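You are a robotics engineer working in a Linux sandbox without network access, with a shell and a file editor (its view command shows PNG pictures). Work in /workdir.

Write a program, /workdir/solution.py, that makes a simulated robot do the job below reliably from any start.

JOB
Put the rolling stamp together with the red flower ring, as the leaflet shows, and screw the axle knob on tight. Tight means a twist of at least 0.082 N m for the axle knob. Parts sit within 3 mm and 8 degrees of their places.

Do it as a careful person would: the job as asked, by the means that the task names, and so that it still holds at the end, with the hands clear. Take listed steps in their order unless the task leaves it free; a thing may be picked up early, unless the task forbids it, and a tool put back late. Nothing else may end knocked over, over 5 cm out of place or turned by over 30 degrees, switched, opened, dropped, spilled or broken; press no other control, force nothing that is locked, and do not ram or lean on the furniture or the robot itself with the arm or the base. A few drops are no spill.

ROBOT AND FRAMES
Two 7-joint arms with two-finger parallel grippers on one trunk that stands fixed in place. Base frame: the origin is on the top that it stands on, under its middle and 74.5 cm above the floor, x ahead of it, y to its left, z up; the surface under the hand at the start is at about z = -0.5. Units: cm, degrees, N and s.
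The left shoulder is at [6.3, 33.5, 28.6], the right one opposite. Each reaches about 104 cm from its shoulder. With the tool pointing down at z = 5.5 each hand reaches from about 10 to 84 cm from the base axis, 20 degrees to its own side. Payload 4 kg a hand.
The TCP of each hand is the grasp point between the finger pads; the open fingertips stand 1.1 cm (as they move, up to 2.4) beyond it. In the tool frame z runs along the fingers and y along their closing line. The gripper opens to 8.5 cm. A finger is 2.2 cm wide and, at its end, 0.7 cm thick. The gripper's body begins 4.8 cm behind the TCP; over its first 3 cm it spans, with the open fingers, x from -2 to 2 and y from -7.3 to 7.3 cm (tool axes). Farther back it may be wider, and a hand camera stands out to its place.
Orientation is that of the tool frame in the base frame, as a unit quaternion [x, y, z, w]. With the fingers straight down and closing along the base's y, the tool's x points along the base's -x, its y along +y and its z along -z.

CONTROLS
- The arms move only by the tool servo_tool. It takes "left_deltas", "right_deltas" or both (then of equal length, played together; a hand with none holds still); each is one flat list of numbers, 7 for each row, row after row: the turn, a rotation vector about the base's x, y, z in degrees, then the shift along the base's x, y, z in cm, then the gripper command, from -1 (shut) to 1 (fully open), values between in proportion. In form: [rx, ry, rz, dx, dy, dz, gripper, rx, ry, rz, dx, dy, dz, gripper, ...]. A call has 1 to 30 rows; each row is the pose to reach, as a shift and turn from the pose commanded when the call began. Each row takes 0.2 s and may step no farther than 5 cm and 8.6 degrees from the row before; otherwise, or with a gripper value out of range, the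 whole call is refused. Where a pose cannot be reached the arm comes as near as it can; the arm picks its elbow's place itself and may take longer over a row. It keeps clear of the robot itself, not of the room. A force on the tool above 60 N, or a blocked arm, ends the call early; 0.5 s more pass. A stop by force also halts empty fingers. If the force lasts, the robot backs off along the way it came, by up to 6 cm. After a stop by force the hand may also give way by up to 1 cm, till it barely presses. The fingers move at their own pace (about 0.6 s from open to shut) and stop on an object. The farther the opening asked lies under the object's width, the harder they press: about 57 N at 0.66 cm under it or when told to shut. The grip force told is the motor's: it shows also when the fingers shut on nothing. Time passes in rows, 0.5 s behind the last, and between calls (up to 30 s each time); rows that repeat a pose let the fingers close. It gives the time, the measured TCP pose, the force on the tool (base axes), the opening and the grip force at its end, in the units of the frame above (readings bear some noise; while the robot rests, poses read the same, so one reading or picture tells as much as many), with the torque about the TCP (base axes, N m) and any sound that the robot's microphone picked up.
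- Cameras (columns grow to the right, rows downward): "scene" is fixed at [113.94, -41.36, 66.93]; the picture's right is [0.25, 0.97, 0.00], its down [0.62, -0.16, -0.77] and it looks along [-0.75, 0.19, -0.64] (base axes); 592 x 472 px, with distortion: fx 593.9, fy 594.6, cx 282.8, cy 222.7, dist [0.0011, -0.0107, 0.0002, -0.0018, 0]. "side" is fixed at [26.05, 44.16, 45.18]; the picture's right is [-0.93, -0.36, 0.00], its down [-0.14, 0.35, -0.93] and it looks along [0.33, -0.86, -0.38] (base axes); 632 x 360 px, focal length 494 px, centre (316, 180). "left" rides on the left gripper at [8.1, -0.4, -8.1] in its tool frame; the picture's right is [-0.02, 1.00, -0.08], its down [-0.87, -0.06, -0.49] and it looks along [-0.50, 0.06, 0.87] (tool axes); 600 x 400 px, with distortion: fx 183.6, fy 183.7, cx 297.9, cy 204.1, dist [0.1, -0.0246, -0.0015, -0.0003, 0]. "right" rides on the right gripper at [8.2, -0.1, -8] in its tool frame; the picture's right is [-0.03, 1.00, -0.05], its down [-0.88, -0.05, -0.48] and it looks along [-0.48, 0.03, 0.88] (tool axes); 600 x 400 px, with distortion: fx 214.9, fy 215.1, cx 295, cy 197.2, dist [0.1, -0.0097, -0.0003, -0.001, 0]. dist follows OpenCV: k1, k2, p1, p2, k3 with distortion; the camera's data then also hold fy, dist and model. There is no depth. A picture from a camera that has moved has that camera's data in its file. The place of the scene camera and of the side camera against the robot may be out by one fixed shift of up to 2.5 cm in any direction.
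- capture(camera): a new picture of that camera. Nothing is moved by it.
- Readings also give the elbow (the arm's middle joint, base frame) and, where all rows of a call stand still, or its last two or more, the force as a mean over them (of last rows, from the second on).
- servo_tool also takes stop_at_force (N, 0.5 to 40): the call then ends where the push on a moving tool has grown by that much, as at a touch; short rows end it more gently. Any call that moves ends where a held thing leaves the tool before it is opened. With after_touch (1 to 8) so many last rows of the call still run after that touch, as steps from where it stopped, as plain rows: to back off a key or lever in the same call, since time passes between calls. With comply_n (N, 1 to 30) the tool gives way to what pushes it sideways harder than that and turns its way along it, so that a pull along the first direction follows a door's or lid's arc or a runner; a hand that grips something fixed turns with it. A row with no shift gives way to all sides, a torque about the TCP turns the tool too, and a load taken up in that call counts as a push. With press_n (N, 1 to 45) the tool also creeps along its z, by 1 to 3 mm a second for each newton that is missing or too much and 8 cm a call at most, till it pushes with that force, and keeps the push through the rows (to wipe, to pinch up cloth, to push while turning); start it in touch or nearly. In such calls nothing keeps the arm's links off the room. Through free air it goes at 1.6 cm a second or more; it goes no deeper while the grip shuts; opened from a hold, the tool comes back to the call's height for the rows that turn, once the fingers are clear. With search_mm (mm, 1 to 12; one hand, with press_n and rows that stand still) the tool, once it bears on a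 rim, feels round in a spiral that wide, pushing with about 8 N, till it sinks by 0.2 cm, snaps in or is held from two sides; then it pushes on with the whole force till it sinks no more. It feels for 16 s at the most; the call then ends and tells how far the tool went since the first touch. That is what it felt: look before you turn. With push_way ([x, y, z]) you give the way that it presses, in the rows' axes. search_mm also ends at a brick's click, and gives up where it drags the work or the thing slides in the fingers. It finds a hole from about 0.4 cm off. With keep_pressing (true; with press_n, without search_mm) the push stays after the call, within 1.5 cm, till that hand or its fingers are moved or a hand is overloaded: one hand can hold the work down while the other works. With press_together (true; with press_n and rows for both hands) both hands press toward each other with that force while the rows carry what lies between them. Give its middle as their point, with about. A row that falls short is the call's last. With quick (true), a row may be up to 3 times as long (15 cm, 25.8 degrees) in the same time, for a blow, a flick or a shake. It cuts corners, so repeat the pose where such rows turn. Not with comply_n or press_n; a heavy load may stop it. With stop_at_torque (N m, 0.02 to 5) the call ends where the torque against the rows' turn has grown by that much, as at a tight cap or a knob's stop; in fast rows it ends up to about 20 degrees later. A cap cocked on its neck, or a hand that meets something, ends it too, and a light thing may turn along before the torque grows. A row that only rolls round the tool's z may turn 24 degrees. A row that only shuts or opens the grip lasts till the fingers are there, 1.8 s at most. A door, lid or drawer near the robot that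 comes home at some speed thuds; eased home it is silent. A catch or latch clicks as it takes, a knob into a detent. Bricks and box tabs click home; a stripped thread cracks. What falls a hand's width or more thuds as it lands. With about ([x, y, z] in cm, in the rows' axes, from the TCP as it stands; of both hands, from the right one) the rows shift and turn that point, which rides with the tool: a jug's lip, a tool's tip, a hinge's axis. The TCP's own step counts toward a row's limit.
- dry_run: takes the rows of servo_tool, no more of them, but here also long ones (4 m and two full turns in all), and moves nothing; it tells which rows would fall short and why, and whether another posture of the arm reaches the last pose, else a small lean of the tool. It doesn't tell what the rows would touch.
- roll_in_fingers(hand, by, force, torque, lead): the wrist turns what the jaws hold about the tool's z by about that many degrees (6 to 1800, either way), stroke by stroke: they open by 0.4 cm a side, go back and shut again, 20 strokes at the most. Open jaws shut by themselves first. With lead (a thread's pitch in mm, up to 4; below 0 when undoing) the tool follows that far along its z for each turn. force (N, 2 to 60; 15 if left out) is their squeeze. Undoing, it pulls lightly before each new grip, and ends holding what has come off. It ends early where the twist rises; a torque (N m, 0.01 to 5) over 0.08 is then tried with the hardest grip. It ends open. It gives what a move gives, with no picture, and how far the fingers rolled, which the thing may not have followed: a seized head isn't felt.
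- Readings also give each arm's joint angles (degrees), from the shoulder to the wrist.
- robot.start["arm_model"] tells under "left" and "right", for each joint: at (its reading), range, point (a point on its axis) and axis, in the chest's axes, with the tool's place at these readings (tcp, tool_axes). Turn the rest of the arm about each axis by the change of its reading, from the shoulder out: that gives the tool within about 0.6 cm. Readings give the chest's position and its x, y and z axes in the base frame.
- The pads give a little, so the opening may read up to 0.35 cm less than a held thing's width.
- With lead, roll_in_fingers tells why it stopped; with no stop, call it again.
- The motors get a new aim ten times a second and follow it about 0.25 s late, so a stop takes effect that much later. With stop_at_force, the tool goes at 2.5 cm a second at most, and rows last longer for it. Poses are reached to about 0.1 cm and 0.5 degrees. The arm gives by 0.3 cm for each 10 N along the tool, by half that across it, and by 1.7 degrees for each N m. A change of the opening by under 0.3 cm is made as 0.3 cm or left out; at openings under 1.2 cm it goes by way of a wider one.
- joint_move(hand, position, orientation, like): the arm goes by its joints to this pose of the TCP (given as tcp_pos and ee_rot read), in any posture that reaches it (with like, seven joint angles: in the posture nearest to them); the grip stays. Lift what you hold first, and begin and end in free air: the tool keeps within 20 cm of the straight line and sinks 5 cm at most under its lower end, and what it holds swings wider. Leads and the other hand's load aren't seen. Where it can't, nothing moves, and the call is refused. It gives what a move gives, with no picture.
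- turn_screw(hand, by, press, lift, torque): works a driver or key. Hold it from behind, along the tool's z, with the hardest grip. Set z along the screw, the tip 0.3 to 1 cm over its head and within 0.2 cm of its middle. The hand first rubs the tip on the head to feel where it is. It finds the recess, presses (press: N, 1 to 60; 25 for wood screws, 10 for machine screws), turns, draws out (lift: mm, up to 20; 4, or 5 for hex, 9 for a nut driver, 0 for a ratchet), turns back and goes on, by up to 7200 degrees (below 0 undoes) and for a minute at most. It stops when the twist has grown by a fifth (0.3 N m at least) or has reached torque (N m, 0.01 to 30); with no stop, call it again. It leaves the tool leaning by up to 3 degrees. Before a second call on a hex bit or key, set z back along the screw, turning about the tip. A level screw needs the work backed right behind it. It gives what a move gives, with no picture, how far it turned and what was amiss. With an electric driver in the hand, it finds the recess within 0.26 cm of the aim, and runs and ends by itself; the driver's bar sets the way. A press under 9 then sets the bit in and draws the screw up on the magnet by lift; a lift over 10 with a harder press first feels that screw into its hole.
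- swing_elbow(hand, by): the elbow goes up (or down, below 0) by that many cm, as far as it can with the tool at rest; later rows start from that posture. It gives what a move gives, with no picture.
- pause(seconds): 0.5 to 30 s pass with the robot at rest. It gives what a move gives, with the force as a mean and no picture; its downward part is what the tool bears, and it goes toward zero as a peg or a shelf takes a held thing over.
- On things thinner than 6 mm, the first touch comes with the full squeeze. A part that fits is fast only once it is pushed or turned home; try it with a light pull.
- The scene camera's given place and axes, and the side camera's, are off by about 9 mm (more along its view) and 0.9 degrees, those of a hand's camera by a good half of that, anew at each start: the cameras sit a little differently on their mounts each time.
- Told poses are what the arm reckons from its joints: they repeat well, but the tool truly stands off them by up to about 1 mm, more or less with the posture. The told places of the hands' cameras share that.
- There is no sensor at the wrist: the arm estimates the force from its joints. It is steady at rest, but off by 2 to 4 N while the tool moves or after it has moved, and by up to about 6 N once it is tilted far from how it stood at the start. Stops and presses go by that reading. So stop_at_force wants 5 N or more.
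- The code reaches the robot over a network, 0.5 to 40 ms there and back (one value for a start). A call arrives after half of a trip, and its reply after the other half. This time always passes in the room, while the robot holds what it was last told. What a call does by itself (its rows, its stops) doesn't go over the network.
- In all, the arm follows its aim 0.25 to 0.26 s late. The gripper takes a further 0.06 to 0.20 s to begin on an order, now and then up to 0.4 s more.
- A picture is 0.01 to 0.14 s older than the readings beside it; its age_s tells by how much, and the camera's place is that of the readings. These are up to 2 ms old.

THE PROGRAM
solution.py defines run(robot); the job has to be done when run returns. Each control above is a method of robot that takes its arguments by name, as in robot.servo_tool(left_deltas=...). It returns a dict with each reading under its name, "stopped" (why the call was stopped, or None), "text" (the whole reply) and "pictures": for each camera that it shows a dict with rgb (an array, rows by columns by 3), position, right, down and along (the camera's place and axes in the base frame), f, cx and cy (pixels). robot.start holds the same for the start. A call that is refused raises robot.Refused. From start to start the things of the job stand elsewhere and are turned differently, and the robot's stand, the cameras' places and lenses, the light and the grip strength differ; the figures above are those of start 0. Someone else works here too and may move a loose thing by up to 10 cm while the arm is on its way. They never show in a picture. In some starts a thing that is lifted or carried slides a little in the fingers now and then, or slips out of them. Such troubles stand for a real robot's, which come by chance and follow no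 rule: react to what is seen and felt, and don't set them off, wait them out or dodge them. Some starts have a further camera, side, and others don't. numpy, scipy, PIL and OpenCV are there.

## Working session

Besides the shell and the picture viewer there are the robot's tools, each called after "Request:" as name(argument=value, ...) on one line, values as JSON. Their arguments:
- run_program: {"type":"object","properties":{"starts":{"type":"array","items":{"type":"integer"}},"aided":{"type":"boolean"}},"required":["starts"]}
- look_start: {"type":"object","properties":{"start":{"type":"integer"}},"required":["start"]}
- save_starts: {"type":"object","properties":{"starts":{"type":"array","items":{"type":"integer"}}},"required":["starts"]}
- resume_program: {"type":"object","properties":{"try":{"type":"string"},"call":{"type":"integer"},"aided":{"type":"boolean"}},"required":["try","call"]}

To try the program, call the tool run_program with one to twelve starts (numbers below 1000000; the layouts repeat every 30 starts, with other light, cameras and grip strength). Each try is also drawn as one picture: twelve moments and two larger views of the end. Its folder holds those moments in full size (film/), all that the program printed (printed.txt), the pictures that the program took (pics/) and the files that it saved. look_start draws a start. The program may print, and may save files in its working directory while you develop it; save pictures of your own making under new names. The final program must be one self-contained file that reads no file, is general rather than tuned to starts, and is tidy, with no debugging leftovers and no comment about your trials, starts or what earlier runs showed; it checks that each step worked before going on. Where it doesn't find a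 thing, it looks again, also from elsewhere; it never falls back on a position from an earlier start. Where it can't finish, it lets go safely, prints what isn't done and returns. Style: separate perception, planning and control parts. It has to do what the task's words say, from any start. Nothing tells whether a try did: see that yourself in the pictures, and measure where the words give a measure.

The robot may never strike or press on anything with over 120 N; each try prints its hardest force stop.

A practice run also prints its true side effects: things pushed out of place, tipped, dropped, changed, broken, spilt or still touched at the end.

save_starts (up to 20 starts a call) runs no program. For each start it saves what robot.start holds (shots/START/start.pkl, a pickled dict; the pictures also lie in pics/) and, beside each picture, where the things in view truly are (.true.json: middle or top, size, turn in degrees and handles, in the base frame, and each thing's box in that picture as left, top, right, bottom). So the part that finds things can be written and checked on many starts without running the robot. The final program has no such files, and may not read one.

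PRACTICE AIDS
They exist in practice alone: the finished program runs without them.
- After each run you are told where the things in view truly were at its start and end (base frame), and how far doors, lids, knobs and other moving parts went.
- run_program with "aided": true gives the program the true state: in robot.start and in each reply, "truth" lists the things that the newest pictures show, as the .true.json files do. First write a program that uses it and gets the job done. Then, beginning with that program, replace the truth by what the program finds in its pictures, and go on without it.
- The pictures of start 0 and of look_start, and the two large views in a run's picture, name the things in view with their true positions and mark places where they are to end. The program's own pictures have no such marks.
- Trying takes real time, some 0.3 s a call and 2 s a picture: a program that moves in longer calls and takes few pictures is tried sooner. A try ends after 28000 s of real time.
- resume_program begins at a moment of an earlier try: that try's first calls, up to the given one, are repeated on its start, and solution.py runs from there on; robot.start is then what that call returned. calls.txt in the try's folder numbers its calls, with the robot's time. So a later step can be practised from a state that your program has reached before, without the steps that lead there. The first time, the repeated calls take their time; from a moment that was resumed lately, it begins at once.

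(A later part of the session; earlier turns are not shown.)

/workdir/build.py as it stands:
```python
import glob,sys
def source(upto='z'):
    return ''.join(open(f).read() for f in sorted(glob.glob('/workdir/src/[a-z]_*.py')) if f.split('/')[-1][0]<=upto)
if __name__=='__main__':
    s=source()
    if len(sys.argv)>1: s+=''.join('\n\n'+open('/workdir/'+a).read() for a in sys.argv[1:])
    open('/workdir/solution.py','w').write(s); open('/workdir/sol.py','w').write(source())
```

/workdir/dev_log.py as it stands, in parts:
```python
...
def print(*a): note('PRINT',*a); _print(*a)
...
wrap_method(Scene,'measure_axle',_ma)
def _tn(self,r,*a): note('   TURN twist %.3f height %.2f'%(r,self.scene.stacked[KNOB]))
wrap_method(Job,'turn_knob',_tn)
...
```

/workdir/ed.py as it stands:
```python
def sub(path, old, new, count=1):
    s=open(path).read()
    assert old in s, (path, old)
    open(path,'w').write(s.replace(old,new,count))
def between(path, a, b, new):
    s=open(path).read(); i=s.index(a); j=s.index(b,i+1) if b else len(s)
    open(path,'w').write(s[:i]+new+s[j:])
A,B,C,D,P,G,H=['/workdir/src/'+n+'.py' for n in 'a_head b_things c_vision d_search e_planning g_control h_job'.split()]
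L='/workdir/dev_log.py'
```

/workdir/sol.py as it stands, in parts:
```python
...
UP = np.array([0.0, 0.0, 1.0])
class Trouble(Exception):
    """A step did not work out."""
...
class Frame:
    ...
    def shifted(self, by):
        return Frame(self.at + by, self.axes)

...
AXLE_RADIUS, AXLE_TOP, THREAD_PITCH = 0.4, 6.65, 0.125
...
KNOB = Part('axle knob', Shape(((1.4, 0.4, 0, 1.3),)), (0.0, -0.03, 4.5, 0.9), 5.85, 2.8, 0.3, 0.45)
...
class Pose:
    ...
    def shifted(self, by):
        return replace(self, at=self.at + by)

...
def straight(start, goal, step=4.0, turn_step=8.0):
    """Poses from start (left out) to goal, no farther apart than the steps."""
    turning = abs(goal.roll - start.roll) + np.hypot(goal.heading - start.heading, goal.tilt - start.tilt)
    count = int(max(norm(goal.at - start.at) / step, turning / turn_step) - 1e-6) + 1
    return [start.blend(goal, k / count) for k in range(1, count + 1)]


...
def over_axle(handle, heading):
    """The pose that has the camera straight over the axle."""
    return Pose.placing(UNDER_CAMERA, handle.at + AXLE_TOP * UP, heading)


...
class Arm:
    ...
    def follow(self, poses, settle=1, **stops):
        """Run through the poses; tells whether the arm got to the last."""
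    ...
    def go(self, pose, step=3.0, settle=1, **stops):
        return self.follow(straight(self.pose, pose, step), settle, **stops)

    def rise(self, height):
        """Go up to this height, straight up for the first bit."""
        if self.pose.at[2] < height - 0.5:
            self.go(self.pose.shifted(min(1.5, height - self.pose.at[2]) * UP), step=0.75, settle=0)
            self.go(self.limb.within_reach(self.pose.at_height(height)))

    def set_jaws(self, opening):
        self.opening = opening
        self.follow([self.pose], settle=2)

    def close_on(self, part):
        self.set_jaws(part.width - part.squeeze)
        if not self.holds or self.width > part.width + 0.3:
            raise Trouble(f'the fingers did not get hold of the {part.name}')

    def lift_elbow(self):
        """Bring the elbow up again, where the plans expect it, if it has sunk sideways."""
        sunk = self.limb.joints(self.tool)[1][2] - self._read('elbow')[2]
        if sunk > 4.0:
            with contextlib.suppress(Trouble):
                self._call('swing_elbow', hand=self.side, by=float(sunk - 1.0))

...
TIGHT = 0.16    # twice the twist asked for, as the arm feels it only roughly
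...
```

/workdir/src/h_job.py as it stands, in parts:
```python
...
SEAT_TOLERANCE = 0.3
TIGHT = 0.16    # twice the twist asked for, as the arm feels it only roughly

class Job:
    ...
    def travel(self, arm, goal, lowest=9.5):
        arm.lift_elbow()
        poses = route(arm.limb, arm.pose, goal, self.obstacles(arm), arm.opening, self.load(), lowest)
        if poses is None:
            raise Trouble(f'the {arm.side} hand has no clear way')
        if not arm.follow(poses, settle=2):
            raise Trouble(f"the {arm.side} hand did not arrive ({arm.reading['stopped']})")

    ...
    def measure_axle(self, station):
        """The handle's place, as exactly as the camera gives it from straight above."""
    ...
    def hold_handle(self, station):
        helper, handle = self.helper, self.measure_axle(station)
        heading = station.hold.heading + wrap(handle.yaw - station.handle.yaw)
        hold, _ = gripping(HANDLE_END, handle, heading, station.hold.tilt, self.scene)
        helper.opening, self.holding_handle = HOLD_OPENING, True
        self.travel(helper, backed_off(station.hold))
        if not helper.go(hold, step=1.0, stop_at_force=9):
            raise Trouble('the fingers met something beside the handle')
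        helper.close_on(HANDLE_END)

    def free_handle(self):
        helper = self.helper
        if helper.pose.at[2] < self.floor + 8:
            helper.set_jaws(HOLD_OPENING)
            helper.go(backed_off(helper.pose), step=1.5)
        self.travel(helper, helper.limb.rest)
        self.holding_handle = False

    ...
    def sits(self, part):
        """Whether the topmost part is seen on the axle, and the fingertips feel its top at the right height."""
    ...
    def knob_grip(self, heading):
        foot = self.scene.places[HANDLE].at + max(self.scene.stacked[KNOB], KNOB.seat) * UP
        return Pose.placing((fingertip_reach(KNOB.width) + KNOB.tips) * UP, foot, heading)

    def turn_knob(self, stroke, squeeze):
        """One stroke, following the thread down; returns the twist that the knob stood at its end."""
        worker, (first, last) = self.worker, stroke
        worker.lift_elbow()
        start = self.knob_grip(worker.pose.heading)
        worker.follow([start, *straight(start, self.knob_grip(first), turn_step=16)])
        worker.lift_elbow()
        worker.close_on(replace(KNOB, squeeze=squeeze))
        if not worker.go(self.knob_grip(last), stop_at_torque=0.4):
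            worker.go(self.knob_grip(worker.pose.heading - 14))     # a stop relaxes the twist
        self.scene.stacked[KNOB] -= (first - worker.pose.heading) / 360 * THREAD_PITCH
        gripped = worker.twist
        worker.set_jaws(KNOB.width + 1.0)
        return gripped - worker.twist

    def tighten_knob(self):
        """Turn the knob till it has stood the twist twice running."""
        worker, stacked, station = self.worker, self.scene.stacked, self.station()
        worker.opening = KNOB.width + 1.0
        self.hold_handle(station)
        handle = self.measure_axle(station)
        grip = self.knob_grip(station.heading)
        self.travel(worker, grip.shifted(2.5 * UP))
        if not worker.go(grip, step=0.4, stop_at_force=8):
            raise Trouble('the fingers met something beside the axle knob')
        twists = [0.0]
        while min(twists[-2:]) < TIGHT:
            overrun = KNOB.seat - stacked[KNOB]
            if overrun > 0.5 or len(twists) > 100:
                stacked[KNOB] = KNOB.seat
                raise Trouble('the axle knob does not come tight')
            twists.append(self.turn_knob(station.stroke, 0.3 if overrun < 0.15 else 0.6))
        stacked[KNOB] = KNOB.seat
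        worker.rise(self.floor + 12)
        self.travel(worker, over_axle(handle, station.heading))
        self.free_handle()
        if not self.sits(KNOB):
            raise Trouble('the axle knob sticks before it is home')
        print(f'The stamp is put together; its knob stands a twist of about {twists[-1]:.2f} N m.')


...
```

```bash
cd /workdir && tail -19 runs/025_start11/trace.txt | cut -c1-170; grep -E "axle \(|hold_handle|close_on.*" runs/025_start11/trace.txt | grep -E "axle|^[0-9]+ l" | tail -8 | cut -c1-170
```

```text
313 r t 557.2 ['turn_knob', 'set_jaws'] [63.32, -4.25, 9.02] F [0.0, 1.5, -0.5] T 0.1 el 49.6 w 3.84 0.2  []
   TURN twist 0.160 height 5.86
314 r t 558.1 ['tighten_knob', 'rise'] [63.33, -4.25, 10.55] F [0.1, 1.5, -2.0] T 0.02 el 50.19 w 3.84 0.0  []
315 r t 559.0 ['tighten_knob', 'rise'] [63.28, -4.22, 12.46] F [1.0, 3.6, -2.4] T 0.1 el 50.91 w 3.84 0.1  []
316 r t 560.7 ['tighten_knob', 'travel'] [63.57, -12.47, 16.16] F [-1.4, 0.8, 0.5] T -0.04 el 54.29 w 3.84 0.1  []
317 l t 562.2 ['free_handle', 'set_jaws'] [49.01, -9.19, 3.77] F [-0.7, 0.7, -1.0] T -0.03 el 53.91 w 5.52 0.1  []
318 l t 564.1 ['tighten_knob', 'free_handle'] [46.37, -9.97, 11.36] F [-1.1, 1.7, -1.3] T 0.04 el 58.0 w 5.52 0.2  []
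319 l t 568.5 ['free_handle', 'travel'] [32.15, 11.23, 34.04] F [-1.9, 1.2, -0.6] T 0.02 el 70.5 w 5.52 0.0  []
320 r t 570.0 ['look_from', 'travel'] [63.57, -12.46, 16.16] F [-1.5, 0.8, 0.5] T -0.05 el 54.29 w 3.84 0.1  []
321 pic ['_run_code', 'tighten_knob', 'sits', 'look_from']
   axle (array([63.39, -5.41,  0.46]), np.float64(-165.6), array([ 0.  ,  0.01, -0.04]))
322 r t 572.1 ['sits', 'travel'] [63.42, -5.48, 12.1] F [0.2, 0.7, -0.5] T 0.03 el 51.11 w 1.36 0.0  []
323 r t 574.7 ['tighten_knob', 'sits'] [63.45, -5.49, 10.09] F [-0.9, -0.1, -0.2] T -0.05 el 50.12 w 1.36 0.4 stopped in row 10 (right hand): the force on the tool change
   PRESS gap 0.05 {'stop_at_force': 8}
324 r t 575.6 ['sits', 'rise'] [63.45, -5.48, 11.59] F [0.1, 1.3, -1.3] T -0.05 el 50.79 w 1.36 0.1  []
325 r t 576.5 ['sits', 'rise'] [63.51, -5.47, 12.48] F [0.6, 1.9, -1.2] T 0.0 el 50.98 w 1.36 0.1  []
   SITS axle knob True
PRINT The stamp is put together; its knob stands a twist of about 0.16 N m.
326 r t 580.0 ['_run_code', 'travel'] [39.99, -32.77, 34.01] F [0.5, 0.6, -1.5] T 0.09 el 70.5 w 1.36 0.0  []
   axle (array([63.26, -4.18,  0.46]), np.float64(-159.7), array([-0.03,  0.1 , -0.04]))
201 pic ['tighten_knob', 'hold_handle', 'measure_axle', 'look_from']
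   axle (array([63.27, -4.18,  0.46]), np.float64(-159.7), array([ 0.03, -0.02, -0.04]))
202 l t 325.0 ['hold_handle', 'travel'] [46.74, -10.29, 11.25] F [-0.6, 0.5, 1.9] T 0.12 el 57.09 w 5.52 0.1  []
203 l t 328.9 ['tighten_knob', 'hold_handle'] [49.29, -9.3, 3.75] F [0.4, -0.7, 0.5] T 0.31 el 53.19 w 5.52 0.0  []
204 l t 330.4 ['close_on', 'set_jaws'] [49.28, -9.29, 3.77] F [0.5, -0.4, 0.5] T 0.26 el 53.19 w 2.81 31.6  []
   axle (array([63.3 , -4.19,  0.46]), np.float64(-160.1), array([ 0.01, -0.  , -0.04]))
   axle (array([63.39, -5.41,  0.46]), np.float64(-165.6), array([ 0.  ,  0.01, -0.04]))
```

Request:
resume_program(try="025_start11", call=313)

```text
start 11: the program ran to its end; ended at 609 s after 48 calls; force stops 0; side effects: roller handle is still touched; roller nut is still touched; picture: runs/026_start11/film.png
truly, at the start (base frame, cm): roller handle middle [60.6, -5.8, 3.8], turned -132.0 degrees; spacer middle [85.8, -18.7, 1.0], turned 36.0 degrees; roller drum middle [67.1, -22.1, 2.0], turned 153.0 degrees; flower ring middle [48.5, 2.5, 1.8], turned 110.0 degrees; side disc middle [43.6, -3.9, 1.1], turned -137.0 degrees; axle knob middle [82.8, -16.2, 1.1], turned -141.0 degrees; rolling stamp leaflet middle [41.8, -40.7, 13.0], turned 150.0 degrees; project board middle [66.0, -18.7, 0.1], turned 142.0 degrees; dot ring middle [75.1, -34.7, 1.8], turned 142.0 degrees
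truly, at the end (base frame, cm): roller handle middle [55.3, -7.9, 3.8], turned -166.0 degrees; spacer middle [62.8, -6.1, 1.5], turned 142.0 degrees; roller drum middle [62.8, -6.1, 3.5], turned -132.0 degrees; flower ring middle [62.7, -6.1, 3.7], turned 141.0 degrees; side disc middle [62.8, -6.1, 5.7], turned -91.0 degrees; axle knob middle [62.7, -6.1, 7.0], turned -69.0 degrees; project board middle [66.0, -18.7, 0.1], turned 142.0 degrees; rolling stamp leaflet middle [41.8, -40.7, 13.0], turned 150.0 degrees; dot ring middle [75.1, -34.7, 1.8], turned 142.0 degrees
4, 0.08]
open 0.09
0 ["right joints allow a turn about the tool's z of: [240.0, -150.0]"]
1 ["right joints allow a turn about the tool's z of: [230.0, -160.0]", 'stopped in row 2 (right hand): the held thing left the tool; the commanded pose is now the measured one']
2 ["right joints allow a turn about the tool's z of: [230.0, -160.0]"]
3 ["right joints allow a turn about the tool's z of: [220.0, -160.0]", 'stopped in row 1 (right hand): the held thing left the tool; the commanded pose is now the measured one']
4 ["right joints allow a turn about the tool's z of: [220.0, -170.0]"]
5 ["right joints allow a turn about the tool's z of: [210.0, -170.0]"]
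6 ["right joints allow a turn about the tool's z of: [210.0, -180.0]"]
7 ["right joints allow a turn about the tool's z of: [200.0, -180.0]", 'stopped in row 2 (right hand): the held thing left the tool; the commanded pose is now the measured one']
8 ["right joints allow a turn about the tool's z of: [200.0, -190.0]"]
2.3 21.3 [0.07, 0.17, -0.09, -0.03, 0.09, 0.13, 0.2, 0.14, 0.11, 0.08]
open 0.08
0 ["right joints allow a turn about the tool's z of: [240.0, -150.0]"]
1 ["right joints allow a turn about the tool's z of: [230.0, -150.0]"]
2 ["right joints allow a turn about the tool's z of: [230.0, -160.0]"]
3 ["right joints allow a turn about the tool's z of: [220.0, -160.0]"]
4 ["right joints allow a turn about the tool's z of: [220.0, -170.0]"]
5 ["right joints allow a turn about the tool's z of: [210.0, -170.0]"]
6 ["right joints allow a turn about the tool's z of: [210.0, -180.0]"]
7 ["right joints allow a turn about the tool's z of: [200.0, -180.0]"]
8 ["right joints allow a turn about the tool's z of: [200.0, -190.0]"]
2.1 3.7 [-0.08, -0.05, -0.03, 0.0, -0.05, 0.06, -0.08, 0.02, 0.1, 0.12]
open 0.04
0 ["right joints allow a turn about the tool's z of: [240.0, -150.0]"]
1 ["right joints allow a turn about the tool's z of: [230.0, -150.0]"]
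2 ["right joints allow a turn about the tool's z of: [230.0, -160.0]"]
3 ["right joints allow a turn about the tool's z of: [220.0, -160.0]"]
4 ["right joints allow a turn about the tool's z of: [220.0, -170.0]"]
5 ["right joints allow a turn about the tool's z of: [210.0, -170.0]"]
6 ["right joints allow a turn about the tool's z of: [210.0, -180.0]"]
7 ["right joints allow a turn about the tool's z of: [200.0, -180.0]"]
8 ["right joints allow a turn about the tool's z of: [200.0, -190.0]"]
1.5 4.3 [-0.12, -0.06, -0.07, 0.0, 0.06, 0.08, 0.05, 0.07, 0.1, 0.17]
open 0.06
```

```bash
cd /workdir && cat > solution.py <<'E'
def run(robot):
    robot.servo_tool(left_deltas=[0,0,0,0,0,0,2.2/8.5*2-1]*3)
    robot.servo_tool(right_deltas=[0,0,15,0,0,0,-0.1,0,0,30,0,0,0,-0.1,0,0,45,0,0,0,-0.1,0,0,60,0,0,0,-0.1])
    for o,n in ((2.5,5),(2.3,6),(2.0,10)):
        g=o/8.5*2-1
        r=robot.servo_tool(right_deltas=[0,0,0,0,0,0,g]*3); T=[r['right_torque'][2]]; f=r['right_gripper_force']; Y=[]
        for k in range(n):
            r=robot.servo_tool(right_deltas=[0,0,-3,0,0,0,g]*2); T.append(r['right_torque'][2])
            x=[l for l in r['text'].split('\n') if not l.startswith(('clock','left','right','chest'))]
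            if x: print(k,x)
        print(o,f,T)
        r=robot.servo_tool(right_deltas=[0,0,0,0,0,0,-0.1]*3); print('open',r['right_torque'][2],[(t['centre'],t['yaw']) for t in robot.capture(camera='right')['truth'] if t['name'] in('axle knob','roller handle')])
E
```

```text
(no output)
```

Request:
resume_program(try="025_start0", call=226, aided=true)

```text
start 0: the program ran to its end; ended at 464 s after 32 calls; force stops 0; side effects: roller handle is still touched; picture: runs/027_start0/film.png
truly, at the start (base frame, cm): roller handle middle [52.4, -22.5, 3.5], turned 109.0 degrees; spacer middle [66.9, -46.3, 0.7], turned 84.0 degrees; roller drum middle [34.6, -14.4, 1.7], turned -53.0 degrees; flower ring middle [42.9, -33.2, 1.5], turned -170.0 degrees; side disc middle [25.9, -19.9, 0.8], turned 165.0 degrees; axle knob middle [67.2, -32.6, 0.8], turned -97.0 degrees; rolling stamp leaflet middle [33.9, -54.2, 12.7], turned 137.0 degrees; dot ring middle [57.4, -48.9, 1.5], turned 130.0 degrees; project board middle [51.9, -31.4, -0.2], turned 130.0 degrees
truly, at the end (base frame, cm): roller handle middle [52.3, -22.4, 3.5], turned 109.0 degrees; spacer middle [54.7, -29.7, 1.2], turned 130.0 degrees; roller drum middle [54.7, -29.7, 3.2], turned -66.0 degrees; flower ring middle [54.8, -29.6, 3.4], turned -150.0 degrees; side disc middle [54.7, -29.7, 5.4], turned 150.0 degrees; axle knob middle [54.8, -29.7, 6.7], turned -83.0 degrees; project board middle [51.9, -31.4, -0.2], turned 130.0 degrees; dot ring middle [57.4, -48.9, 1.5], turned 130.0 degrees; rolling stamp leaflet middle [33.9, -54.2, 12.7], turned 137.0 degrees
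2.5 16.2 [0.01, 0.28, 0.37, 0.33, 0.32, 0.24]
open 0.06 [([52.3, -22.4, 3.5], 109.0), ([54.8, -29.7, 6.7], -83.0)]
2.3 32.5 [0.09, 0.43, 0.34, 0.32, 0.38, 0.47, 0.62]
open -0.04 [([52.3, -22.4, 3.5], 109.0), ([54.8, -29.7, 6.7], -83.0)]
2.0 54.8 [-0.05, 0.86, 0.89, 0.83, 0.81, 0.66, 0.56, 0.42, 0.62, 0.75, 0.98]
open 0.02 [([52.3, -22.4, 3.5], 109.0), ([54.8, -29.7, 6.7], -83.0)]
```

```bash
cd /workdir && export OMP_NUM_THREADS=1 && cat > e.py <<'E'
from ed import *
between(H,"    def turn_knob(","def run(robot)",'''    def reach_knob(self, station):
        """Look where the knob is, and bring the open fingers round it."""
        worker = self.worker
        worker.opening = KNOB.width + 1.0
        self.measure_axle(station)
        grip = self.knob_grip(station.heading)
        self.travel(worker, grip.shifted(2.5 * UP))
        if not worker.go(grip, step=0.4, stop_at_force=8):
            raise Trouble('the fingers met something beside the axle knob')

    def turn_knob(self, first, last, squeeze):
        """One stroke between two headings, following the thread down; tells whether the knob held against it."""
        worker = self.worker
        start = self.knob_grip(worker.pose.heading)
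        worker.follow([start, *straight(start, self.knob_grip(first), turn_step=16)])
        worker.lift_elbow()
        worker.close_on(replace(KNOB, squeeze=squeeze))
        worker.go(self.knob_grip(last), stop_at_torque=2 * TIGHT)
        stopped, gripped = 'torque' in (worker.reading['stopped'] or ''), worker.twist
        self.scene.stacked[KNOB] -= (first - worker.pose.heading) / 360 * THREAD_PITCH
        worker.set_jaws(KNOB.width + 1.0)
        twist = gripped - worker.twist
        worker.lift_elbow()
        return stopped or twist >= TIGHT

    def screw_home(self, station):
        """Turn the knob till it holds, and holds again when it is taken anew and tried."""
        stacked = self.scene.stacked
        for _ in range(20):
            self.reach_knob(station)
            if stacked[KNOB] < KNOB.seat + 0.3 and self.turn_knob(station.heading, station.heading - 7, 0.5):
                return
            while not self.turn_knob(*station.stroke, 0.3) and stacked[KNOB] > KNOB.seat:
                pass
            self.worker.rise(self.floor + 12)
        raise Trouble('the axle knob does not come tight')

    def tighten_knob(self):
        station = self.station()
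        self.hold_handle(station)
        self.screw_home(station)
        self.worker.rise(self.floor + 12)
        self.travel(self.worker, over_axle(station.handle, station.heading))
        self.free_handle()
        if not self.sits(KNOB):
            raise Trouble('the axle knob sticks before it is home')
        print('The stamp is put together and its axle knob is tight.')


''')
sub(H,"TIGHT = 0.16    # twice the twist asked for, as the arm feels it only roughly","TIGHT = 0.2     # well over the twist asked for, as the arm feels it only roughly")
sub(H,"""        helper, handle = self.helper, self.measure_axle(station)
""","""        self.worker.opening = KNOB.width + 1.0
        helper, handle = self.helper, self.measure_axle(station)
""")
sub(H,"""        worker.opening = KNOB.width + 1.0
        self.measure_axle(station)""","""        self.measure_axle(station)""")
sub(L,"'   TURN twist %.3f height %.2f'","'   TURN twist %d height %.2f'")
E
python e.py; python build.py dev_log.py; python -c "import solution"; cat > rep.sh <<'E'
# usage: rep.sh 028
for d in runs/$1_start*; do f=$d/trace.txt; echo "== $(basename $d) turns: $(grep TURN $f | awk '{printf "%s/%s\n", $3,$5}' | tail -4 | tr '\n' ' ') n=$(grep -c TURN $f) blocked $(grep -v knob $f | grep -c BLOCKED) gaps $(grep PRESS $f | awk '{printf "%s ",$3}') minelbow $(grep -o ' el [0-9.]*' $f | awk '{print $2}' | sort -n | head -1) lifts $(grep -c lift_elbow $f) $(grep -ciE 'thud|crack' $f)"; done
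E
```

```text
(no output)
```

Request:
run_program(starts=[2,16,4,6,7,8,12,13], aided=true)

```text
start 2: the program ran to its end; ended at 315 s after 33 calls; force stops 0; side effects: none; picture: runs/028_start2/film.png
truly, at the start (base frame, cm): roller handle middle [40.0, 46.3, 3.5], turned -48.0 degrees; spacer middle [53.7, 35.8, 0.7], turned 134.0 degrees; roller drum middle [59.9, 54.4, 1.7], turned 37.0 degrees; flower ring middle [27.8, 36.7, 1.5], turned -20.0 degrees; side disc middle [21.3, 34.0, 0.8], turned 119.0 degrees; axle knob middle [53.6, 51.6, 0.8], turned 36.0 degrees; project board middle [49.2, 42.1, -0.2], turned -139.0 degrees; dot ring middle [66.6, 48.0, 1.5], turned -139.0 degrees
truly, at the end (base frame, cm): roller handle middle [40.0, 46.3, 3.5], turned -48.0 degrees; spacer middle [53.7, 35.8, 0.7], turned 134.0 degrees; roller drum middle [59.9, 54.4, 1.7], turned 37.0 degrees; flower ring middle [27.8, 36.7, 1.5], turned -20.0 degrees; side disc middle [21.3, 34.0, 0.8], turned 119.0 degrees; axle knob middle [53.6, 51.6, 0.8], turned 36.0 degrees; project board middle [49.2, 42.1, -0.2], turned -139.0 degrees; dot ring middle [66.6, 48.0, 1.5], turned -139.0 degrees
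there is no place where both hands reach the handle; trying again
there is no place where both hands reach the handle; trying again
there is no place where both hands reach the handle; trying again
there is no place where both hands reach the handle; trying again
there is no place where both hands reach the handle; trying again
there is no place where both hands reach the handle; trying again
there is no place where both hands reach the handle; trying again
there is no place where both hands reach the handle. Not done: putting on the spacer, putting on the drum, putting on the flower ring, putting on the side disc, putting on the axle knob, screwing the axle knob tight.
calls 33 pics 10 clock 315.3 real 3523

start 16: the program ran to its end; ended at 508 s after 328 calls; force stops 1, the hardest at 64 N; side effects: none; picture: runs/028_start16/film.png
truly, at the start (base frame, cm): roller handle middle [77.0, -20.3, 3.8], turned 134.0 degrees; spacer middle [66.8, -25.4, 0.9], turned -44.0 degrees; roller drum middle [58.8, -3.9, 2.0], turned -84.0 degrees; flower ring middle [60.3, -27.8, 1.8], turned -109.0 degrees; side disc middle [42.7, 6.8, 0.9], turned -179.0 degrees; axle knob middle [58.1, -19.6, 1.1], turned 18.0 degrees; rolling stamp leaflet middle [49.1, -44.8, 13.0], turned 149.0 degrees; project board middle [61.5, -17.0, 0.1], turned 152.0 degrees; dot ring middle [73.1, -31.3, 1.8], turned 152.0 degrees
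truly, at the end (base frame, cm): roller handle middle [39.8, -2.8, 3.8], turned 167.0 degrees; spacer middle [47.3, -4.6, 1.4], turned -8.0 degrees; roller drum middle [47.3, -4.6, 3.5], turned -65.0 degrees; flower ring middle [45.8, -3.9, 6.1], turned -88.0 degrees; side disc middle [42.6, 6.9, 0.9], turned -179.0 degrees; axle knob middle [58.0, -19.5, 1.1], turned 18.0 degrees; rolling stamp leaflet middle [49.1, -44.8, 13.0], turned 149.0 degrees; project board middle [61.5, -17.0, 0.1], turned 152.0 degrees
the flower ring has slid in the fingers; trying again
the flower ring does not go on; trying again
the flower ring was not found; trying again
the flower ring was not found; trying again
the flower ring was not found; trying again
the flower ring was not found; trying again
the flower ring was not found; trying again
the flower ring was not found. Not done: putting on the flower ring, putting on the side disc, putting on the axle knob, screwing the axle knob tight.
calls 328 pics 102 clock 507.6 real 645

start 4: the program ran to its end; ended at 317 s after 33 calls; force stops 0; side effects: none; picture: runs/028_start4/film.png
truly, at the start (base frame, cm): roller handle middle [48.3, 15.3, 3.5], turned -176.0 degrees; spacer middle [53.3, 23.3, 0.6], turned 145.0 degrees; roller drum middle [21.9, 28.4, 1.7], turned 31.0 degrees; flower ring middle [68.6, 26.9, 1.4], turned -12.0 degrees; side disc middle [25.9, 12.1, 0.7], turned 44.0 degrees; axle knob middle [23.1, 16.9, 0.8], turned -38.0 degrees; rolling stamp leaflet middle [51.7, -4.0, 12.7], turned -174.0 degrees; project board middle [44.6, 24.8, -0.2], turned -169.0 degrees; dot ring middle [62.6, 21.3, 1.4], turned -169.0 degrees
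truly, at the end (base frame, cm): roller handle middle [48.3, 15.3, 3.5], turned -176.0 degrees; spacer middle [53.3, 23.3, 0.6], turned 145.0 degrees; roller drum middle [21.9, 28.4, 1.7], turned 31.0 degrees; flower ring middle [68.6, 26.9, 1.4], turned -12.0 degrees; side disc middle [25.9, 12.1, 0.7], turned 44.0 degrees; axle knob middle [23.1, 16.9, 0.8], turned -38.0 degrees; project board middle [44.6, 24.8, -0.2], turned -169.0 degrees
there is no place where both hands reach the handle; trying again
there is no place where both hands reach the handle; trying again
there is no place where both hands reach the handle; trying again
there is no place where both hands reach the handle; trying again
there is no place where both hands reach the handle; trying again
there is no place where both hands reach the handle; trying again
there is no place where both hands reach the handle; trying again
there is no place where both hands reach the handle. Not done: putting on the spacer, putting on the drum, putting on the flower ring, putting on the side disc, putting on the axle knob, screwing the axle knob tight.
calls 33 pics 10 clock 317.1 real 3094

start 6: the program ran to its end; ended at 316 s after 33 calls; force stops 0; side effects: none; picture: runs/028_start6/film.png
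truly, at the start (base frame, cm): roller handle middle [43.9, 51.3, 3.5], turned 40.0 degrees; spacer middle [61.5, 63.4, 0.7], turned -74.0 degrees; roller drum middle [20.5, 44.6, 1.8], turned 108.0 degrees; flower ring middle [30.2, 53.7, 1.5], turned -52.0 degrees; side disc middle [34.0, 32.6, 0.8], turned -53.0 degrees; axle knob middle [51.3, 42.8, 0.9], turned 28.0 degrees; rolling stamp leaflet middle [45.4, 17.9, 12.8], turned -140.0 degrees; dot ring middle [59.1, 53.9, 1.5], turned -143.0 degrees; project board middle [41.3, 49.1, -0.1], turned -143.0 degrees
truly, at the end (base frame, cm): roller handle middle [43.9, 51.3, 3.5], turned 40.0 degrees; spacer middle [61.5, 63.4, 0.7], turned -74.0 degrees; roller drum middle [20.5, 44.6, 1.8], turned 108.0 degrees; flower ring middle [30.2, 53.7, 1.5], turned -52.0 degrees; side disc middle [34.0, 32.6, 0.8], turned -53.0 degrees; axle knob middle [51.3, 42.8, 0.9], turned 28.0 degrees; project board middle [41.3, 49.1, -0.1], turned -143.0 degrees; dot ring middle [59.1, 53.9, 1.5], turned -143.0 degrees; rolling stamp leaflet middle [45.4, 17.9, 12.8], turned -140.0 degrees
there is no place where both hands reach the handle; trying again
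there is no place where both hands reach the handle; trying again
there is no place where both hands reach the handle; trying again
there is no place where both hands reach the handle; trying again
there is no place where both hands reach the handle; trying again
there is no place where both hands reach the handle; trying again
there is no place where both hands reach the handle; trying again
there is no place where both hands reach the handle. Not done: putting on the spacer, putting on the drum, putting on the flower ring, putting on the side disc, putting on the axle knob, screwing the axle knob tight.
calls 33 pics 10 clock 315.8 real 1624

start 7: the program ran to its end; ended at 317 s after 33 calls; force stops 0; side effects: none; picture: runs/028_start7/film.png
truly, at the start (base frame, cm): roller handle middle [52.0, 30.1, 3.6], turned 21.0 degrees; spacer middle [79.0, 21.2, 0.1], turned 81.0 degrees; roller drum middle [30.1, 22.7, 1.8], turned 10.0 degrees; flower ring middle [51.3, 39.4, 1.6], turned 116.0 degrees; side disc middle [32.5, 14.1, 0.9], turned 170.0 degrees; axle knob middle [67.3, 37.8, 0.9], turned 178.0 degrees; rolling stamp leaflet middle [59.2, -1.7, 12.8], turned -165.0 degrees; project board middle [51.8, 31.2, -0.1], turned -161.0 degrees
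truly, at the end (base frame, cm): roller handle middle [52.0, 30.1, 3.6], turned 21.0 degrees; spacer middle [79.0, 21.2, 0.1], turned 81.0 degrees; roller drum middle [30.1, 22.7, 1.8], turned 10.0 degrees; flower ring middle [51.3, 39.4, 1.6], turned 116.0 degrees; side disc middle [32.5, 14.1, 0.9], turned 170.0 degrees; axle knob middle [67.3, 37.8, 0.9], turned 178.0 degrees; project board middle [51.8, 31.2, -0.1], turned -161.0 degrees
there is no place where both hands reach the handle; trying again
there is no place where both hands reach the handle; trying again
there is no place where both hands reach the handle; trying again
there is no place where both hands reach the handle; trying again
there is no place where both hands reach the handle; trying again
there is no place where both hands reach the handle; trying again
there is no place where both hands reach the handle; trying again
there is no place where both hands reach the handle. Not done: putting on the spacer, putting on the drum, putting on the flower ring, putting on the side disc, putting on the axle knob, screwing the axle knob tight.
calls 33 pics 10 clock 316.6 real 3389

start 8: the program ran to its end; ended at 509 s after 260 calls; force stops 0; side effects: none; picture: runs/028_start8/film.png
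truly, at the start (base frame, cm): roller handle middle [79.3, -29.4, 3.5], turned 153.0 degrees; spacer middle [45.9, -32.3, 0.7], turned 49.0 degrees; roller drum middle [74.0, -42.5, 1.7], turned 10.0 degrees; flower ring middle [56.3, -11.2, 1.5], turned 159.0 degrees; side disc middle [49.6, -21.4, 0.8], turned -139.0 degrees; axle knob middle [34.3, -10.4, 0.8], turned 91.0 degrees; rolling stamp leaflet middle [41.3, -51.4, 12.8], turned 134.0 degrees; dot ring middle [63.8, -41.3, 1.5], turned 142.0 degrees; project board middle [54.8, -25.2, -0.2], turned 142.0 degrees
truly, at the end (base frame, cm): roller handle middle [66.9, -28.0, 3.5], turned 152.0 degrees; spacer middle [73.7, -31.5, 1.2], turned 74.0 degrees; roller drum middle [73.7, -31.6, 3.2], turned 43.0 degrees; flower ring middle [73.7, -31.6, 3.4], turned 151.0 degrees; side disc middle [73.7, -31.6, 5.4], turned -137.0 degrees; axle knob middle [73.7, -31.5, 6.7], turned 68.0 degrees; rolling stamp leaflet middle [41.3, -51.4, 12.8], turned 134.0 degrees; dot ring middle [63.8, -41.2, 1.5], turned 142.0 degrees; project board middle [54.9, -25.2, -0.2], turned 142.0 degrees
The stamp is put together and its axle knob is tight.
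calls 260 pics 47 clock 508.9 real 1026

start 12: the program ran to its end; ended at 318 s after 33 calls; force stops 0; side effects: none; picture: runs/028_start12/film.png
truly, at the start (base frame, cm): roller handle middle [44.2, 20.8, 3.9], turned -114.0 degrees; spacer middle [53.3, 25.0, 1.1], turned 77.0 degrees; roller drum middle [64.9, 29.6, 2.1], turned -15.0 degrees; flower ring middle [17.0, 21.9, 1.9], turned 84.0 degrees; side disc middle [35.0, 9.3, 1.2], turned 93.0 degrees; axle knob middle [26.7, 29.5, 1.2], turned -75.0 degrees; rolling stamp leaflet middle [36.4, -12.8, 13.1], turned -169.0 degrees; project board middle [41.6, 18.3, 0.2], turned 178.0 degrees; dot ring middle [58.3, 10.7, 1.9], turned 178.0 degrees
truly, at the end (base frame, cm): roller handle middle [44.2, 20.8, 3.9], turned -114.0 degrees; spacer middle [53.3, 25.0, 1.1], turned 77.0 degrees; roller drum middle [64.9, 29.6, 2.1], turned -15.0 degrees; flower ring middle [17.0, 21.9, 1.9], turned 84.0 degrees; side disc middle [35.0, 9.3, 1.2], turned 93.0 degrees; axle knob middle [26.7, 29.5, 1.2], turned -75.0 degrees; rolling stamp leaflet middle [36.4, -12.8, 13.1], turned -169.0 degrees
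there is no place where both hands reach the handle; trying again
there is no place where both hands reach the handle; trying again
there is no place where both hands reach the handle; trying again
there is no place where both hands reach the handle; trying again
there is no place where both hands reach the handle; trying again
there is no place where both hands reach the handle; trying again
there is no place where both hands reach the handle; trying again
there is no place where both hands reach the handle. Not done: putting on the spacer, putting on the drum, putting on the flower ring, putting on the side disc, putting on the axle knob, screwing the axle knob tight.
calls 33 pics 10 clock 318.4 real 2058

start 13: the program ran to its end; ended at 267 s after 33 calls; force stops 0; side effects: none; picture: runs/028_start13/film.png
truly, at the start (base frame, cm): roller handle middle [25.4, 51.2, 3.9], turned -147.0 degrees; spacer middle [60.8, 63.4, 1.0], turned -123.0 degrees; roller drum middle [32.5, 41.1, 2.1], turned -97.0 degrees; flower ring middle [43.1, 34.8, 1.9], turned -48.0 degrees; side disc middle [22.3, 40.2, 1.1], turned 91.0 degrees; axle knob middle [32.3, 29.9, 1.2], turned -4.0 degrees; rolling stamp leaflet middle [55.5, 15.4, 13.1], turned -150.0 degrees; project board middle [40.3, 46.0, 0.2], turned -153.0 degrees; dot ring middle [58.6, 47.6, 1.9], turned -153.0 degrees
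truly, at the end (base frame, cm): roller handle middle [25.4, 51.2, 3.9], turned -147.0 degrees; spacer middle [60.8, 63.4, 1.0], turned -123.0 degrees; roller drum middle [32.5, 41.1, 2.1], turned -97.0 degrees; flower ring middle [43.1, 34.8, 1.9], turned -48.0 degrees; side disc middle [22.3, 40.2, 1.1], turned 91.0 degrees; axle knob middle [32.3, 29.9, 1.2], turned -4.0 degrees; project board middle [40.3, 46.0, 0.2], turned -153.0 degrees; dot ring middle [58.6, 47.6, 1.9], turned -153.0 degrees; rolling stamp leaflet middle [55.5, 15.4, 13.1], turned -150.0 degrees
there is no place where both hands reach the handle; trying again
there is no place where both hands reach the handle; trying again
there is no place where both hands reach the handle; trying again
there is no place where both hands reach the handle; trying again
there is no place where both hands reach the handle; trying again
there is no place where both hands reach the handle; trying again
there is no place where both hands reach the handle; trying again
there is no place where both hands reach the handle. Not done: putting on the spacer, putting on the drum, putting on the flower ring, putting on the side disc, putting on the axle knob, screwing the axle knob tight.
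calls 33 pics 10 clock 266.8 real 820
```

```bash
cd /workdir && export OMP_NUM_THREADS=1 && bash rep.sh 028 | grep -E "start8|start16"; head -9 runs/028_start4/trace.txt | cut -c1-170; grep -n -A60 "taken flower" runs/028_start16/trace.txt | head -130 | grep -v " pic " | cut -c1-215 | head -75
```

```text
== 028_start16 turns:  n=0 blocked 32 gaps -0.00 0.01  minelbow 47.19 lifts 1 0
== 028_start8 turns: 0/5.97 0/5.92 1/5.87 1/5.87  n=16 blocked 0 gaps 0.05 0.04 0.04 0.04 0.01 0.04  minelbow 42.69 lifts 7 0
1 l t 7.9 ['find_table', 'reset_posture'] [50.95, 55.02, 33.99] F [-0.8, -1.1, 0.5] T 0.09 el 70.1 w 8.52 0.1  
2 l t 8.8 ['find_table', 'reset_posture'] [50.95, 55.02, 33.98] F [-1.0, -1.3, 0.6] T 0.08 el 70.1 w 8.52 0.1  
3 pic ['_run_module_as_main', '_run_code', 'find_table']
4 r t 16.1 ['find_table', 'reset_posture'] [38.57, 5.0, 33.98] F [-1.0, 1.6, -0.5] T 0.2 el 70.11 w 8.52 0.1  
5 r t 17.0 ['find_table', 'reset_posture'] [38.57, 5.0, 33.98] F [-1.0, 1.6, -0.5] T 0.2 el 70.11 w 8.52 0.0  
6 pic ['_run_module_as_main', '_run_code', 'find_table']
7 r t 33.0 ['_run_code', 'find_table'] [6.33, 1.0, 34.02] F [0.4, 1.1, 0.8] T -0.01 el 70.5 w 8.52 0.1  
8 l t 37.8 ['look_from', 'travel'] [26.09, 27.35, 14.35] F [-1.5, -0.1, -0.5] T 0.09 el 69.7 w 8.52 0.0  
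9 pic ['_run_code', 'survey', 'look_round', 'look_from']
128:   taken flower ring [ 0.81 -0.6 ] true (array([ 0.02, -0.05, -0.06]), 0)
129-107 r t 201.4 ['look_from', 'travel'] [58.85, -18.96, 16.11] F [-0.1, -1.3, -0.6] T -0.06 el 61.09 w 3.72 2.5  
131-   hold flower ring [-0.06   0.     2.747] px [-0.73 -9.29] None true (array([ 0.13, -0.03,  0.36]), 0)
132-109 r t 203.8 ['put_down', 'travel'] [43.89, -3.44, 5.19] F [-0.8, -2.4, -0.1] T 0.09 el 60.2 w 3.72 2.5  
133-110 r t 206.0 ['lay_down', 'put_down'] [43.96, -3.41, 3.53] F [-0.6, -0.6, 1.3] T 0.14 el 59.3 w 3.72 2.7 stopped in row 8 (right hand): the force on the tool changed by as muc 
134-111 r t 207.2 ['release', 'set_jaws'] [43.96, -3.42, 3.52] F [-0.2, -0.3, 0.4] T 0.14 el 59.3 w 4.84 0.1  
135-112 r t 208.1 ['release', 'rise'] [43.99, -3.42, 5.06] F [-0.7, -0.7, -2.4] T -0.01 el 60.1 w 4.84 0.5  
136-113 r t 209.4 ['release', 'rise'] [43.96, -3.39, 12.48] F [-0.1, -1.1, -2.0] T -0.03 el 63.41 w 4.8 0.1  
137-PRINT the flower ring has slid in the fingers; trying again
138-114 r t 211.2 ['look_from', 'travel'] [37.48, -8.49, 12.0] F [0.6, -1.0, -0.4] T 0.09 el 66.21 w 6.88 0.0  
140-116 r t 213.1 ['look_from', 'travel'] [43.84, -3.42, 6.57] F [0.6, -0.4, 0.4] T 0.12 el 60.9 w 6.88 0.0  
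142-118 r t 215.1 ['look_from', 'travel'] [35.41, -5.34, 11.98] F [0.1, -1.5, -0.2] T 0.03 el 66.0 w 6.88 0.0  
144-120 r t 216.9 ['look_from', 'travel'] [41.28, 0.32, 6.52] F [0.9, -0.4, -1.1] T 0.08 el 60.51 w 6.88 0.0  
146-   measure flower ring (array([41.35,  0.27,  0.44]), 0, array([ 0.05, -0.03,  0.04]))
147-122 r t 217.9 ['take_upright', 'take'] [41.39, 0.29, 4.6] F [-1.0, -1.1, -0.1] T 0.08 el 59.52 w 6.88 0.0  
148-123 r t 219.7 ['take_upright', 'take'] [41.36, 0.28, 3.16] F [0.5, -1.5, -0.4] T 0.04 el 58.8 w 6.88 0.0  
149-124 r t 221.2 ['close_on', 'set_jaws'] [41.4, 0.3, 3.33] F [-0.9, -2.0, 2.9] T -0.08 el 58.9 w 3.84 2.6  
151:   taken flower ring [ 0.91 -1.2 ] true (array([ 0.06, -0.01, -0.06]), 0)
152-126 r t 223.9 ['look_from', 'travel'] [58.9, -19.01, 16.11] F [-0.1, -0.4, -0.8] T -0.02 el 61.18 w 3.84 2.4  
154-   hold flower ring [-0.061  0.     2.888] px [ 0.06 -1.48] None true (array([ 0.06, -0.02,  0.02]), 0)
155-   axle (array([ 65.82, -14.64,   0.44]), np.float64(166.3), array([0.09, 0.01, 0.04]))
156-128 r t 225.9 ['look_from', 'travel'] [65.84, -14.57, 11.0] F [-1.6, -1.1, -1.0] T 0.14 el 54.0 w 3.84 2.0  
158-   hold flower ring [-0.061  0.     2.888] px [-0.73 -0.81] None true (array([ 0.  , -0.  ,  0.11]), 0)
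159-130 r t 227.2 ['mount', 'thread_on'] [65.87, -14.57, 9.46] F [-0.4, -0.5, -0.3] T 0.12 el 53.4 w 3.84 1.8  
160-131 r t 229.1 ['thread_on', 'set_jaws'] [65.87, -14.58, 9.43] F [-0.5, -0.5, 0.0] T 0.12 el 53.4 w 5.2 36.5  
161-132 r t 230.4 ['mount', 'thread_on'] [65.89, -14.57, 9.24] F [-5.2, -2.6, 14.8] T 0.12 el 52.99 w 5.2 42.3  
162-133 r t 232.8 ['mount', 'thread_on'] [66.15, -14.39, 8.84] F [0.3, -0.6, 0.4] T 0.05 el 52.99 w 5.2 41.0 stopped in row 9 (right hand): the force on the tool changed by as muc 
163-   TAP flower ring BLOCKED [ 0.373 -0.04   5.51 ] [ 0.3 -0.6  0.4]
164-134 r t 233.9 ['mount', 'thread_on'] [65.93, -14.59, 8.34] F [2.6, 0.6, 2.1] T -0.02 el 52.89 w 5.2 42.1  
165-135 r t 235.6 ['mount', 'thread_on'] [65.88, -14.63, 8.3] F [1.6, -0.3, 1.4] T -0.02 el 52.89 w 5.2 41.7 stopped in row 6 (right hand): the force on the tool changed by as muc 
166-   TAP flower ring BLOCKED [0.011 0.018 4.97 ] [ 1.6 -0.3  1.4]
167-136 r t 236.6 ['mount', 'thread_on'] [65.9, -14.63, 8.3] F [0.3, -1.3, 3.2] T -0.03 el 52.8 w 5.2 41.4  
168-137 r t 238.2 ['mount', 'thread_on'] [65.9, -14.63, 8.29] F [0.3, -0.9, 1.6] T -0.04 el 52.7 w 5.2 41.7 stopped in row 6 (right hand): the force on the tool changed by as muc 
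169-   TAP flower ring BLOCKED [-1.000e-03  4.500e-02  4.961e+00] [ 0.3 -0.9  1.6]
170-138 r t 239.1 ['mount', 'thread_on'] [65.91, -14.58, 8.29] F [0.5, -2.7, 3.0] T 0.01 el 52.71 w 5.2 42.2  
171-139 r t 240.8 ['mount', 'thread_on'] [65.91, -14.57, 8.27] F [0.5, -2.0, 1.2] T 0.02 el 52.71 w 5.2 41.2 stopped in row 6 (right hand): the force on the tool changed by as muc 
172-   TAP flower ring BLOCKED [ 0.044 -0.018  4.94 ] [ 0.5 -2.   1.2]
173-140 r t 241.7 ['mount', 'thread_on'] [65.86, -14.48, 8.28] F [1.3, -2.5, 0.5] T 0.1 el 53.0 w 5.2 41.5  
174-141 r t 243.2 ['mount', 'thread_on'] [65.87, -14.49, 8.26] F [0.1, -1.7, 1.0] T 0.03 el 52.9 w 5.2 41.7 stopped in row 5 (right hand): the force on the tool changed by as muc 
175-   TAP flower ring BLOCKED [ 0.074 -0.076  4.93 ] [ 0.1 -1.7  1. ]
176-142 r t 244.1 ['mount', 'thread_on'] [65.79, -14.62, 8.24] F [1.4, -0.5, 0.2] T 0.05 el 52.81 w 5.2 41.8  
177-143 r t 245.6 ['mount', 'thread_on'] [65.81, -14.64, 8.23] F [0.5, -0.8, 0.5] T 0.04 el 52.8 w 5.2 41.2 stopped in row 5 (right hand): the force on the tool changed by as muc 
178-   TAP flower ring BLOCKED [-0.078 -0.011  4.9  ] [ 0.5 -0.8  0.5]
179-144 r t 246.5 ['mount', 'thread_on'] [65.78, -14.66, 8.23] F [0.6, -0.9, 0.1] T 0.02 el 52.99 w 5.2 41.7  
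180-145 r t 248.1 ['mount', 'thread_on'] [65.82, -14.65, 8.21] F [0.7, -0.9, 0.4] T 0.02 el 53.01 w 5.2 42.1 stopped in row 5 (right hand): the force on the tool changed by as muc 
181-   TAP flower ring BLOCKED [-5.10e-02  4.00e-03  4.88e+00] [ 0.7 -0.9  0.4]
182-146 r t 249.0 ['mount', 'thread_on'] [65.83, -14.65, 8.22] F [0.7, -1.1, 0.0] T 0.0 el 52.81 w 5.2 41.4  
183-147 r t 250.6 ['mount', 'thread_on'] [65.89, -14.61, 8.2] F [-0.3, -1.4, 0.3] T 0.01 el 52.7 w 5.2 41.8 stopped in row 5 (right hand): the force on the tool changed by as muc 
184-   TAP flower ring BLOCKED [0.006 0.006 4.87 ] [-0.3 -1.4  0.3]
185-148 r t 251.5 ['mount', 'thread_on'] [65.97, -14.67, 8.23] F [-1.8, -1.5, 0.0] T -0.06 el 52.78 w 5.2 41.4  
186-149 r t 253.3 ['mount', 'thread_on'] [65.95, -14.68, 8.14] F [-0.9, -1.3, -0.1] T -0.05 el 52.78 w 5.2 41.6 stopped in row 6 (right hand): the force on the tool changed by as muc 
187-   TAP flower ring BLOCKED [0.032 0.119 4.81 ] [-0.9 -1.3 -0.1]
188-150 r t 254.2 ['mount', 'thread_on'] [65.98, -14.57, 8.2] F [-0.6, -2.2, -0.7] T -0.03 el 52.78 w 5.2 41.2  
189-151 r t 255.9 ['mount', 'thread_on'] [66.01, -14.61, 8.13] F [-0.4, -1.8, -0.2] T -0.01 el 52.69 w 5.2 41.4 stopped in row 6 (right hand): the force on the tool changed by as muc 
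190-   TAP flower ring BLOCKED [0.12  0.067 4.8  ] [-0.4 -1.8 -0.2]
191-152 r t 256.8 ['mount', 'thread_on'] [65.93, -14.38, 8.21] F [0.5, -1.6, 0.0] T 0.07 el 52.8 w 5.2 41.7  
192-153 r t 258.6 ['mount', 'thread_on'] [65.93, -14.39, 8.08] F [0.5, -0.3, 0.4] T 0.09 el 52.69 w 5.2 41.5 stopped in row 6 (right hand): the force on the tool changed by as muc 
193-   TAP flower ring BLOCKED [ 0.167 -0.132  4.75 ] [ 0.5 -0.3  0.4]
194-154 r t 259.5 ['mount', 'thread_on'] [65.79, -14.49, 8.28] F [-0.1, -0.6, -1.0] T 0.05 el 52.89 w 5.2 41.9  
195-155 r t 261.1 ['mount', 'thread_on'] [65.81, -14.49, 8.11] F [0.2, -1.5, 0.6] T 0.05 el 52.8 w 5.2 41.9 stopped in row 6 (right hand): the force on the tool changed by as muc 
196-   TAP flower ring BLOCKED [ 0.019 -0.134  4.78 ] [ 0.2 -1.5  0.6]
197-156 r t 262.0 ['mount', 'thread_on'] [65.75, -14.53, 8.16] F [1.0, -1.3, 0.0] T 0.09 el 52.71 w 5.2 41.6  
198-157 r t 263.7 ['mount', 'thread_on'] [65.77, -14.52, 8.12] F [0.2, -1.1, 0.4] T 0.06 el 52.6 w 5.2 41.7 stopped in row 6 (right hand): the force on the tool changed by as muc 
199-   TAP flower ring BLOCKED [-0.059 -0.137  4.791] [ 0.2 -1.1  0.4]
200-158 r t 264.6 ['mount', 'thread_on'] [65.77, -14.63, 8.26] F [-0.2, -0.6, -0.2] T 0.02 el 52.89 w 5.2 41.8  
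201-159 r t 266.4 ['mount', 'thread_on'] [65.79, -14.63, 8.1] F [-0.3, -0.1, 0.9] T -0.01 el 52.89 w 5.2 42.0 stopped in row 6 (right hand): the force on the tool changed by as muc 
202-   TAP flower ring BLOCKED [-0.077 -0.032  4.77 ] [-0.3 -0.1  0.9]
203-160 r t 267.3 ['mount', 'thread_on'] [65.68, -14.67, 8.2] F [0.8, -0.3, 0.5] T -0.08 el 53.0 w 5.2 42.2  
204-161 r t 269.1 ['mount', 'thread_on'] [65.76, -14.65, 8.11] F [0.3, -0.1, 1.0] T -0.04 el 52.9 w 5.2 42.1 stopped in row 6 (right hand): the force on the tool changed by as muc 
205-   TAP flower ring BLOCKED [-0.113 -0.008  4.78 ] [ 0.3 -0.1  1. ]
206-162 r t 270.0 ['mount', 'thread_on'] [65.75, -14.72, 8.19] F [-0.1, 0.3, 0.3] T -0.06 el 52.91 w 5.2 41.4  
207-163 r t 271.7 ['mount', 'thread_on'] [65.76, -14.7, 8.14] F [0.1, 0.0, 0.2] T -0.08 el 52.91 w 5.2 41.2 stopped in row 6 (right hand): the force on the tool changed by as muc 
208-   TAP flower ring BLOCKED [-0.14   0.035  4.81 ] [0.1 0.  0.2]
209-164 r t 272.6 ['mount', 'thread_on'] [65.92, -14.75, 8.22] F [-1.0, 0.2, -1.1] T -0.03 el 52.8 w 5.2 41.0  
210-165 r t 274.3 ['mount', 'thread_on'] [65.89, -14.74, 8.14] F [-1.1, -0.2, -0.7] T 0.02 el 52.81 w 5.2 41.8 stopped in row 6 (right hand): the force on the tool changed by as muc 
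```

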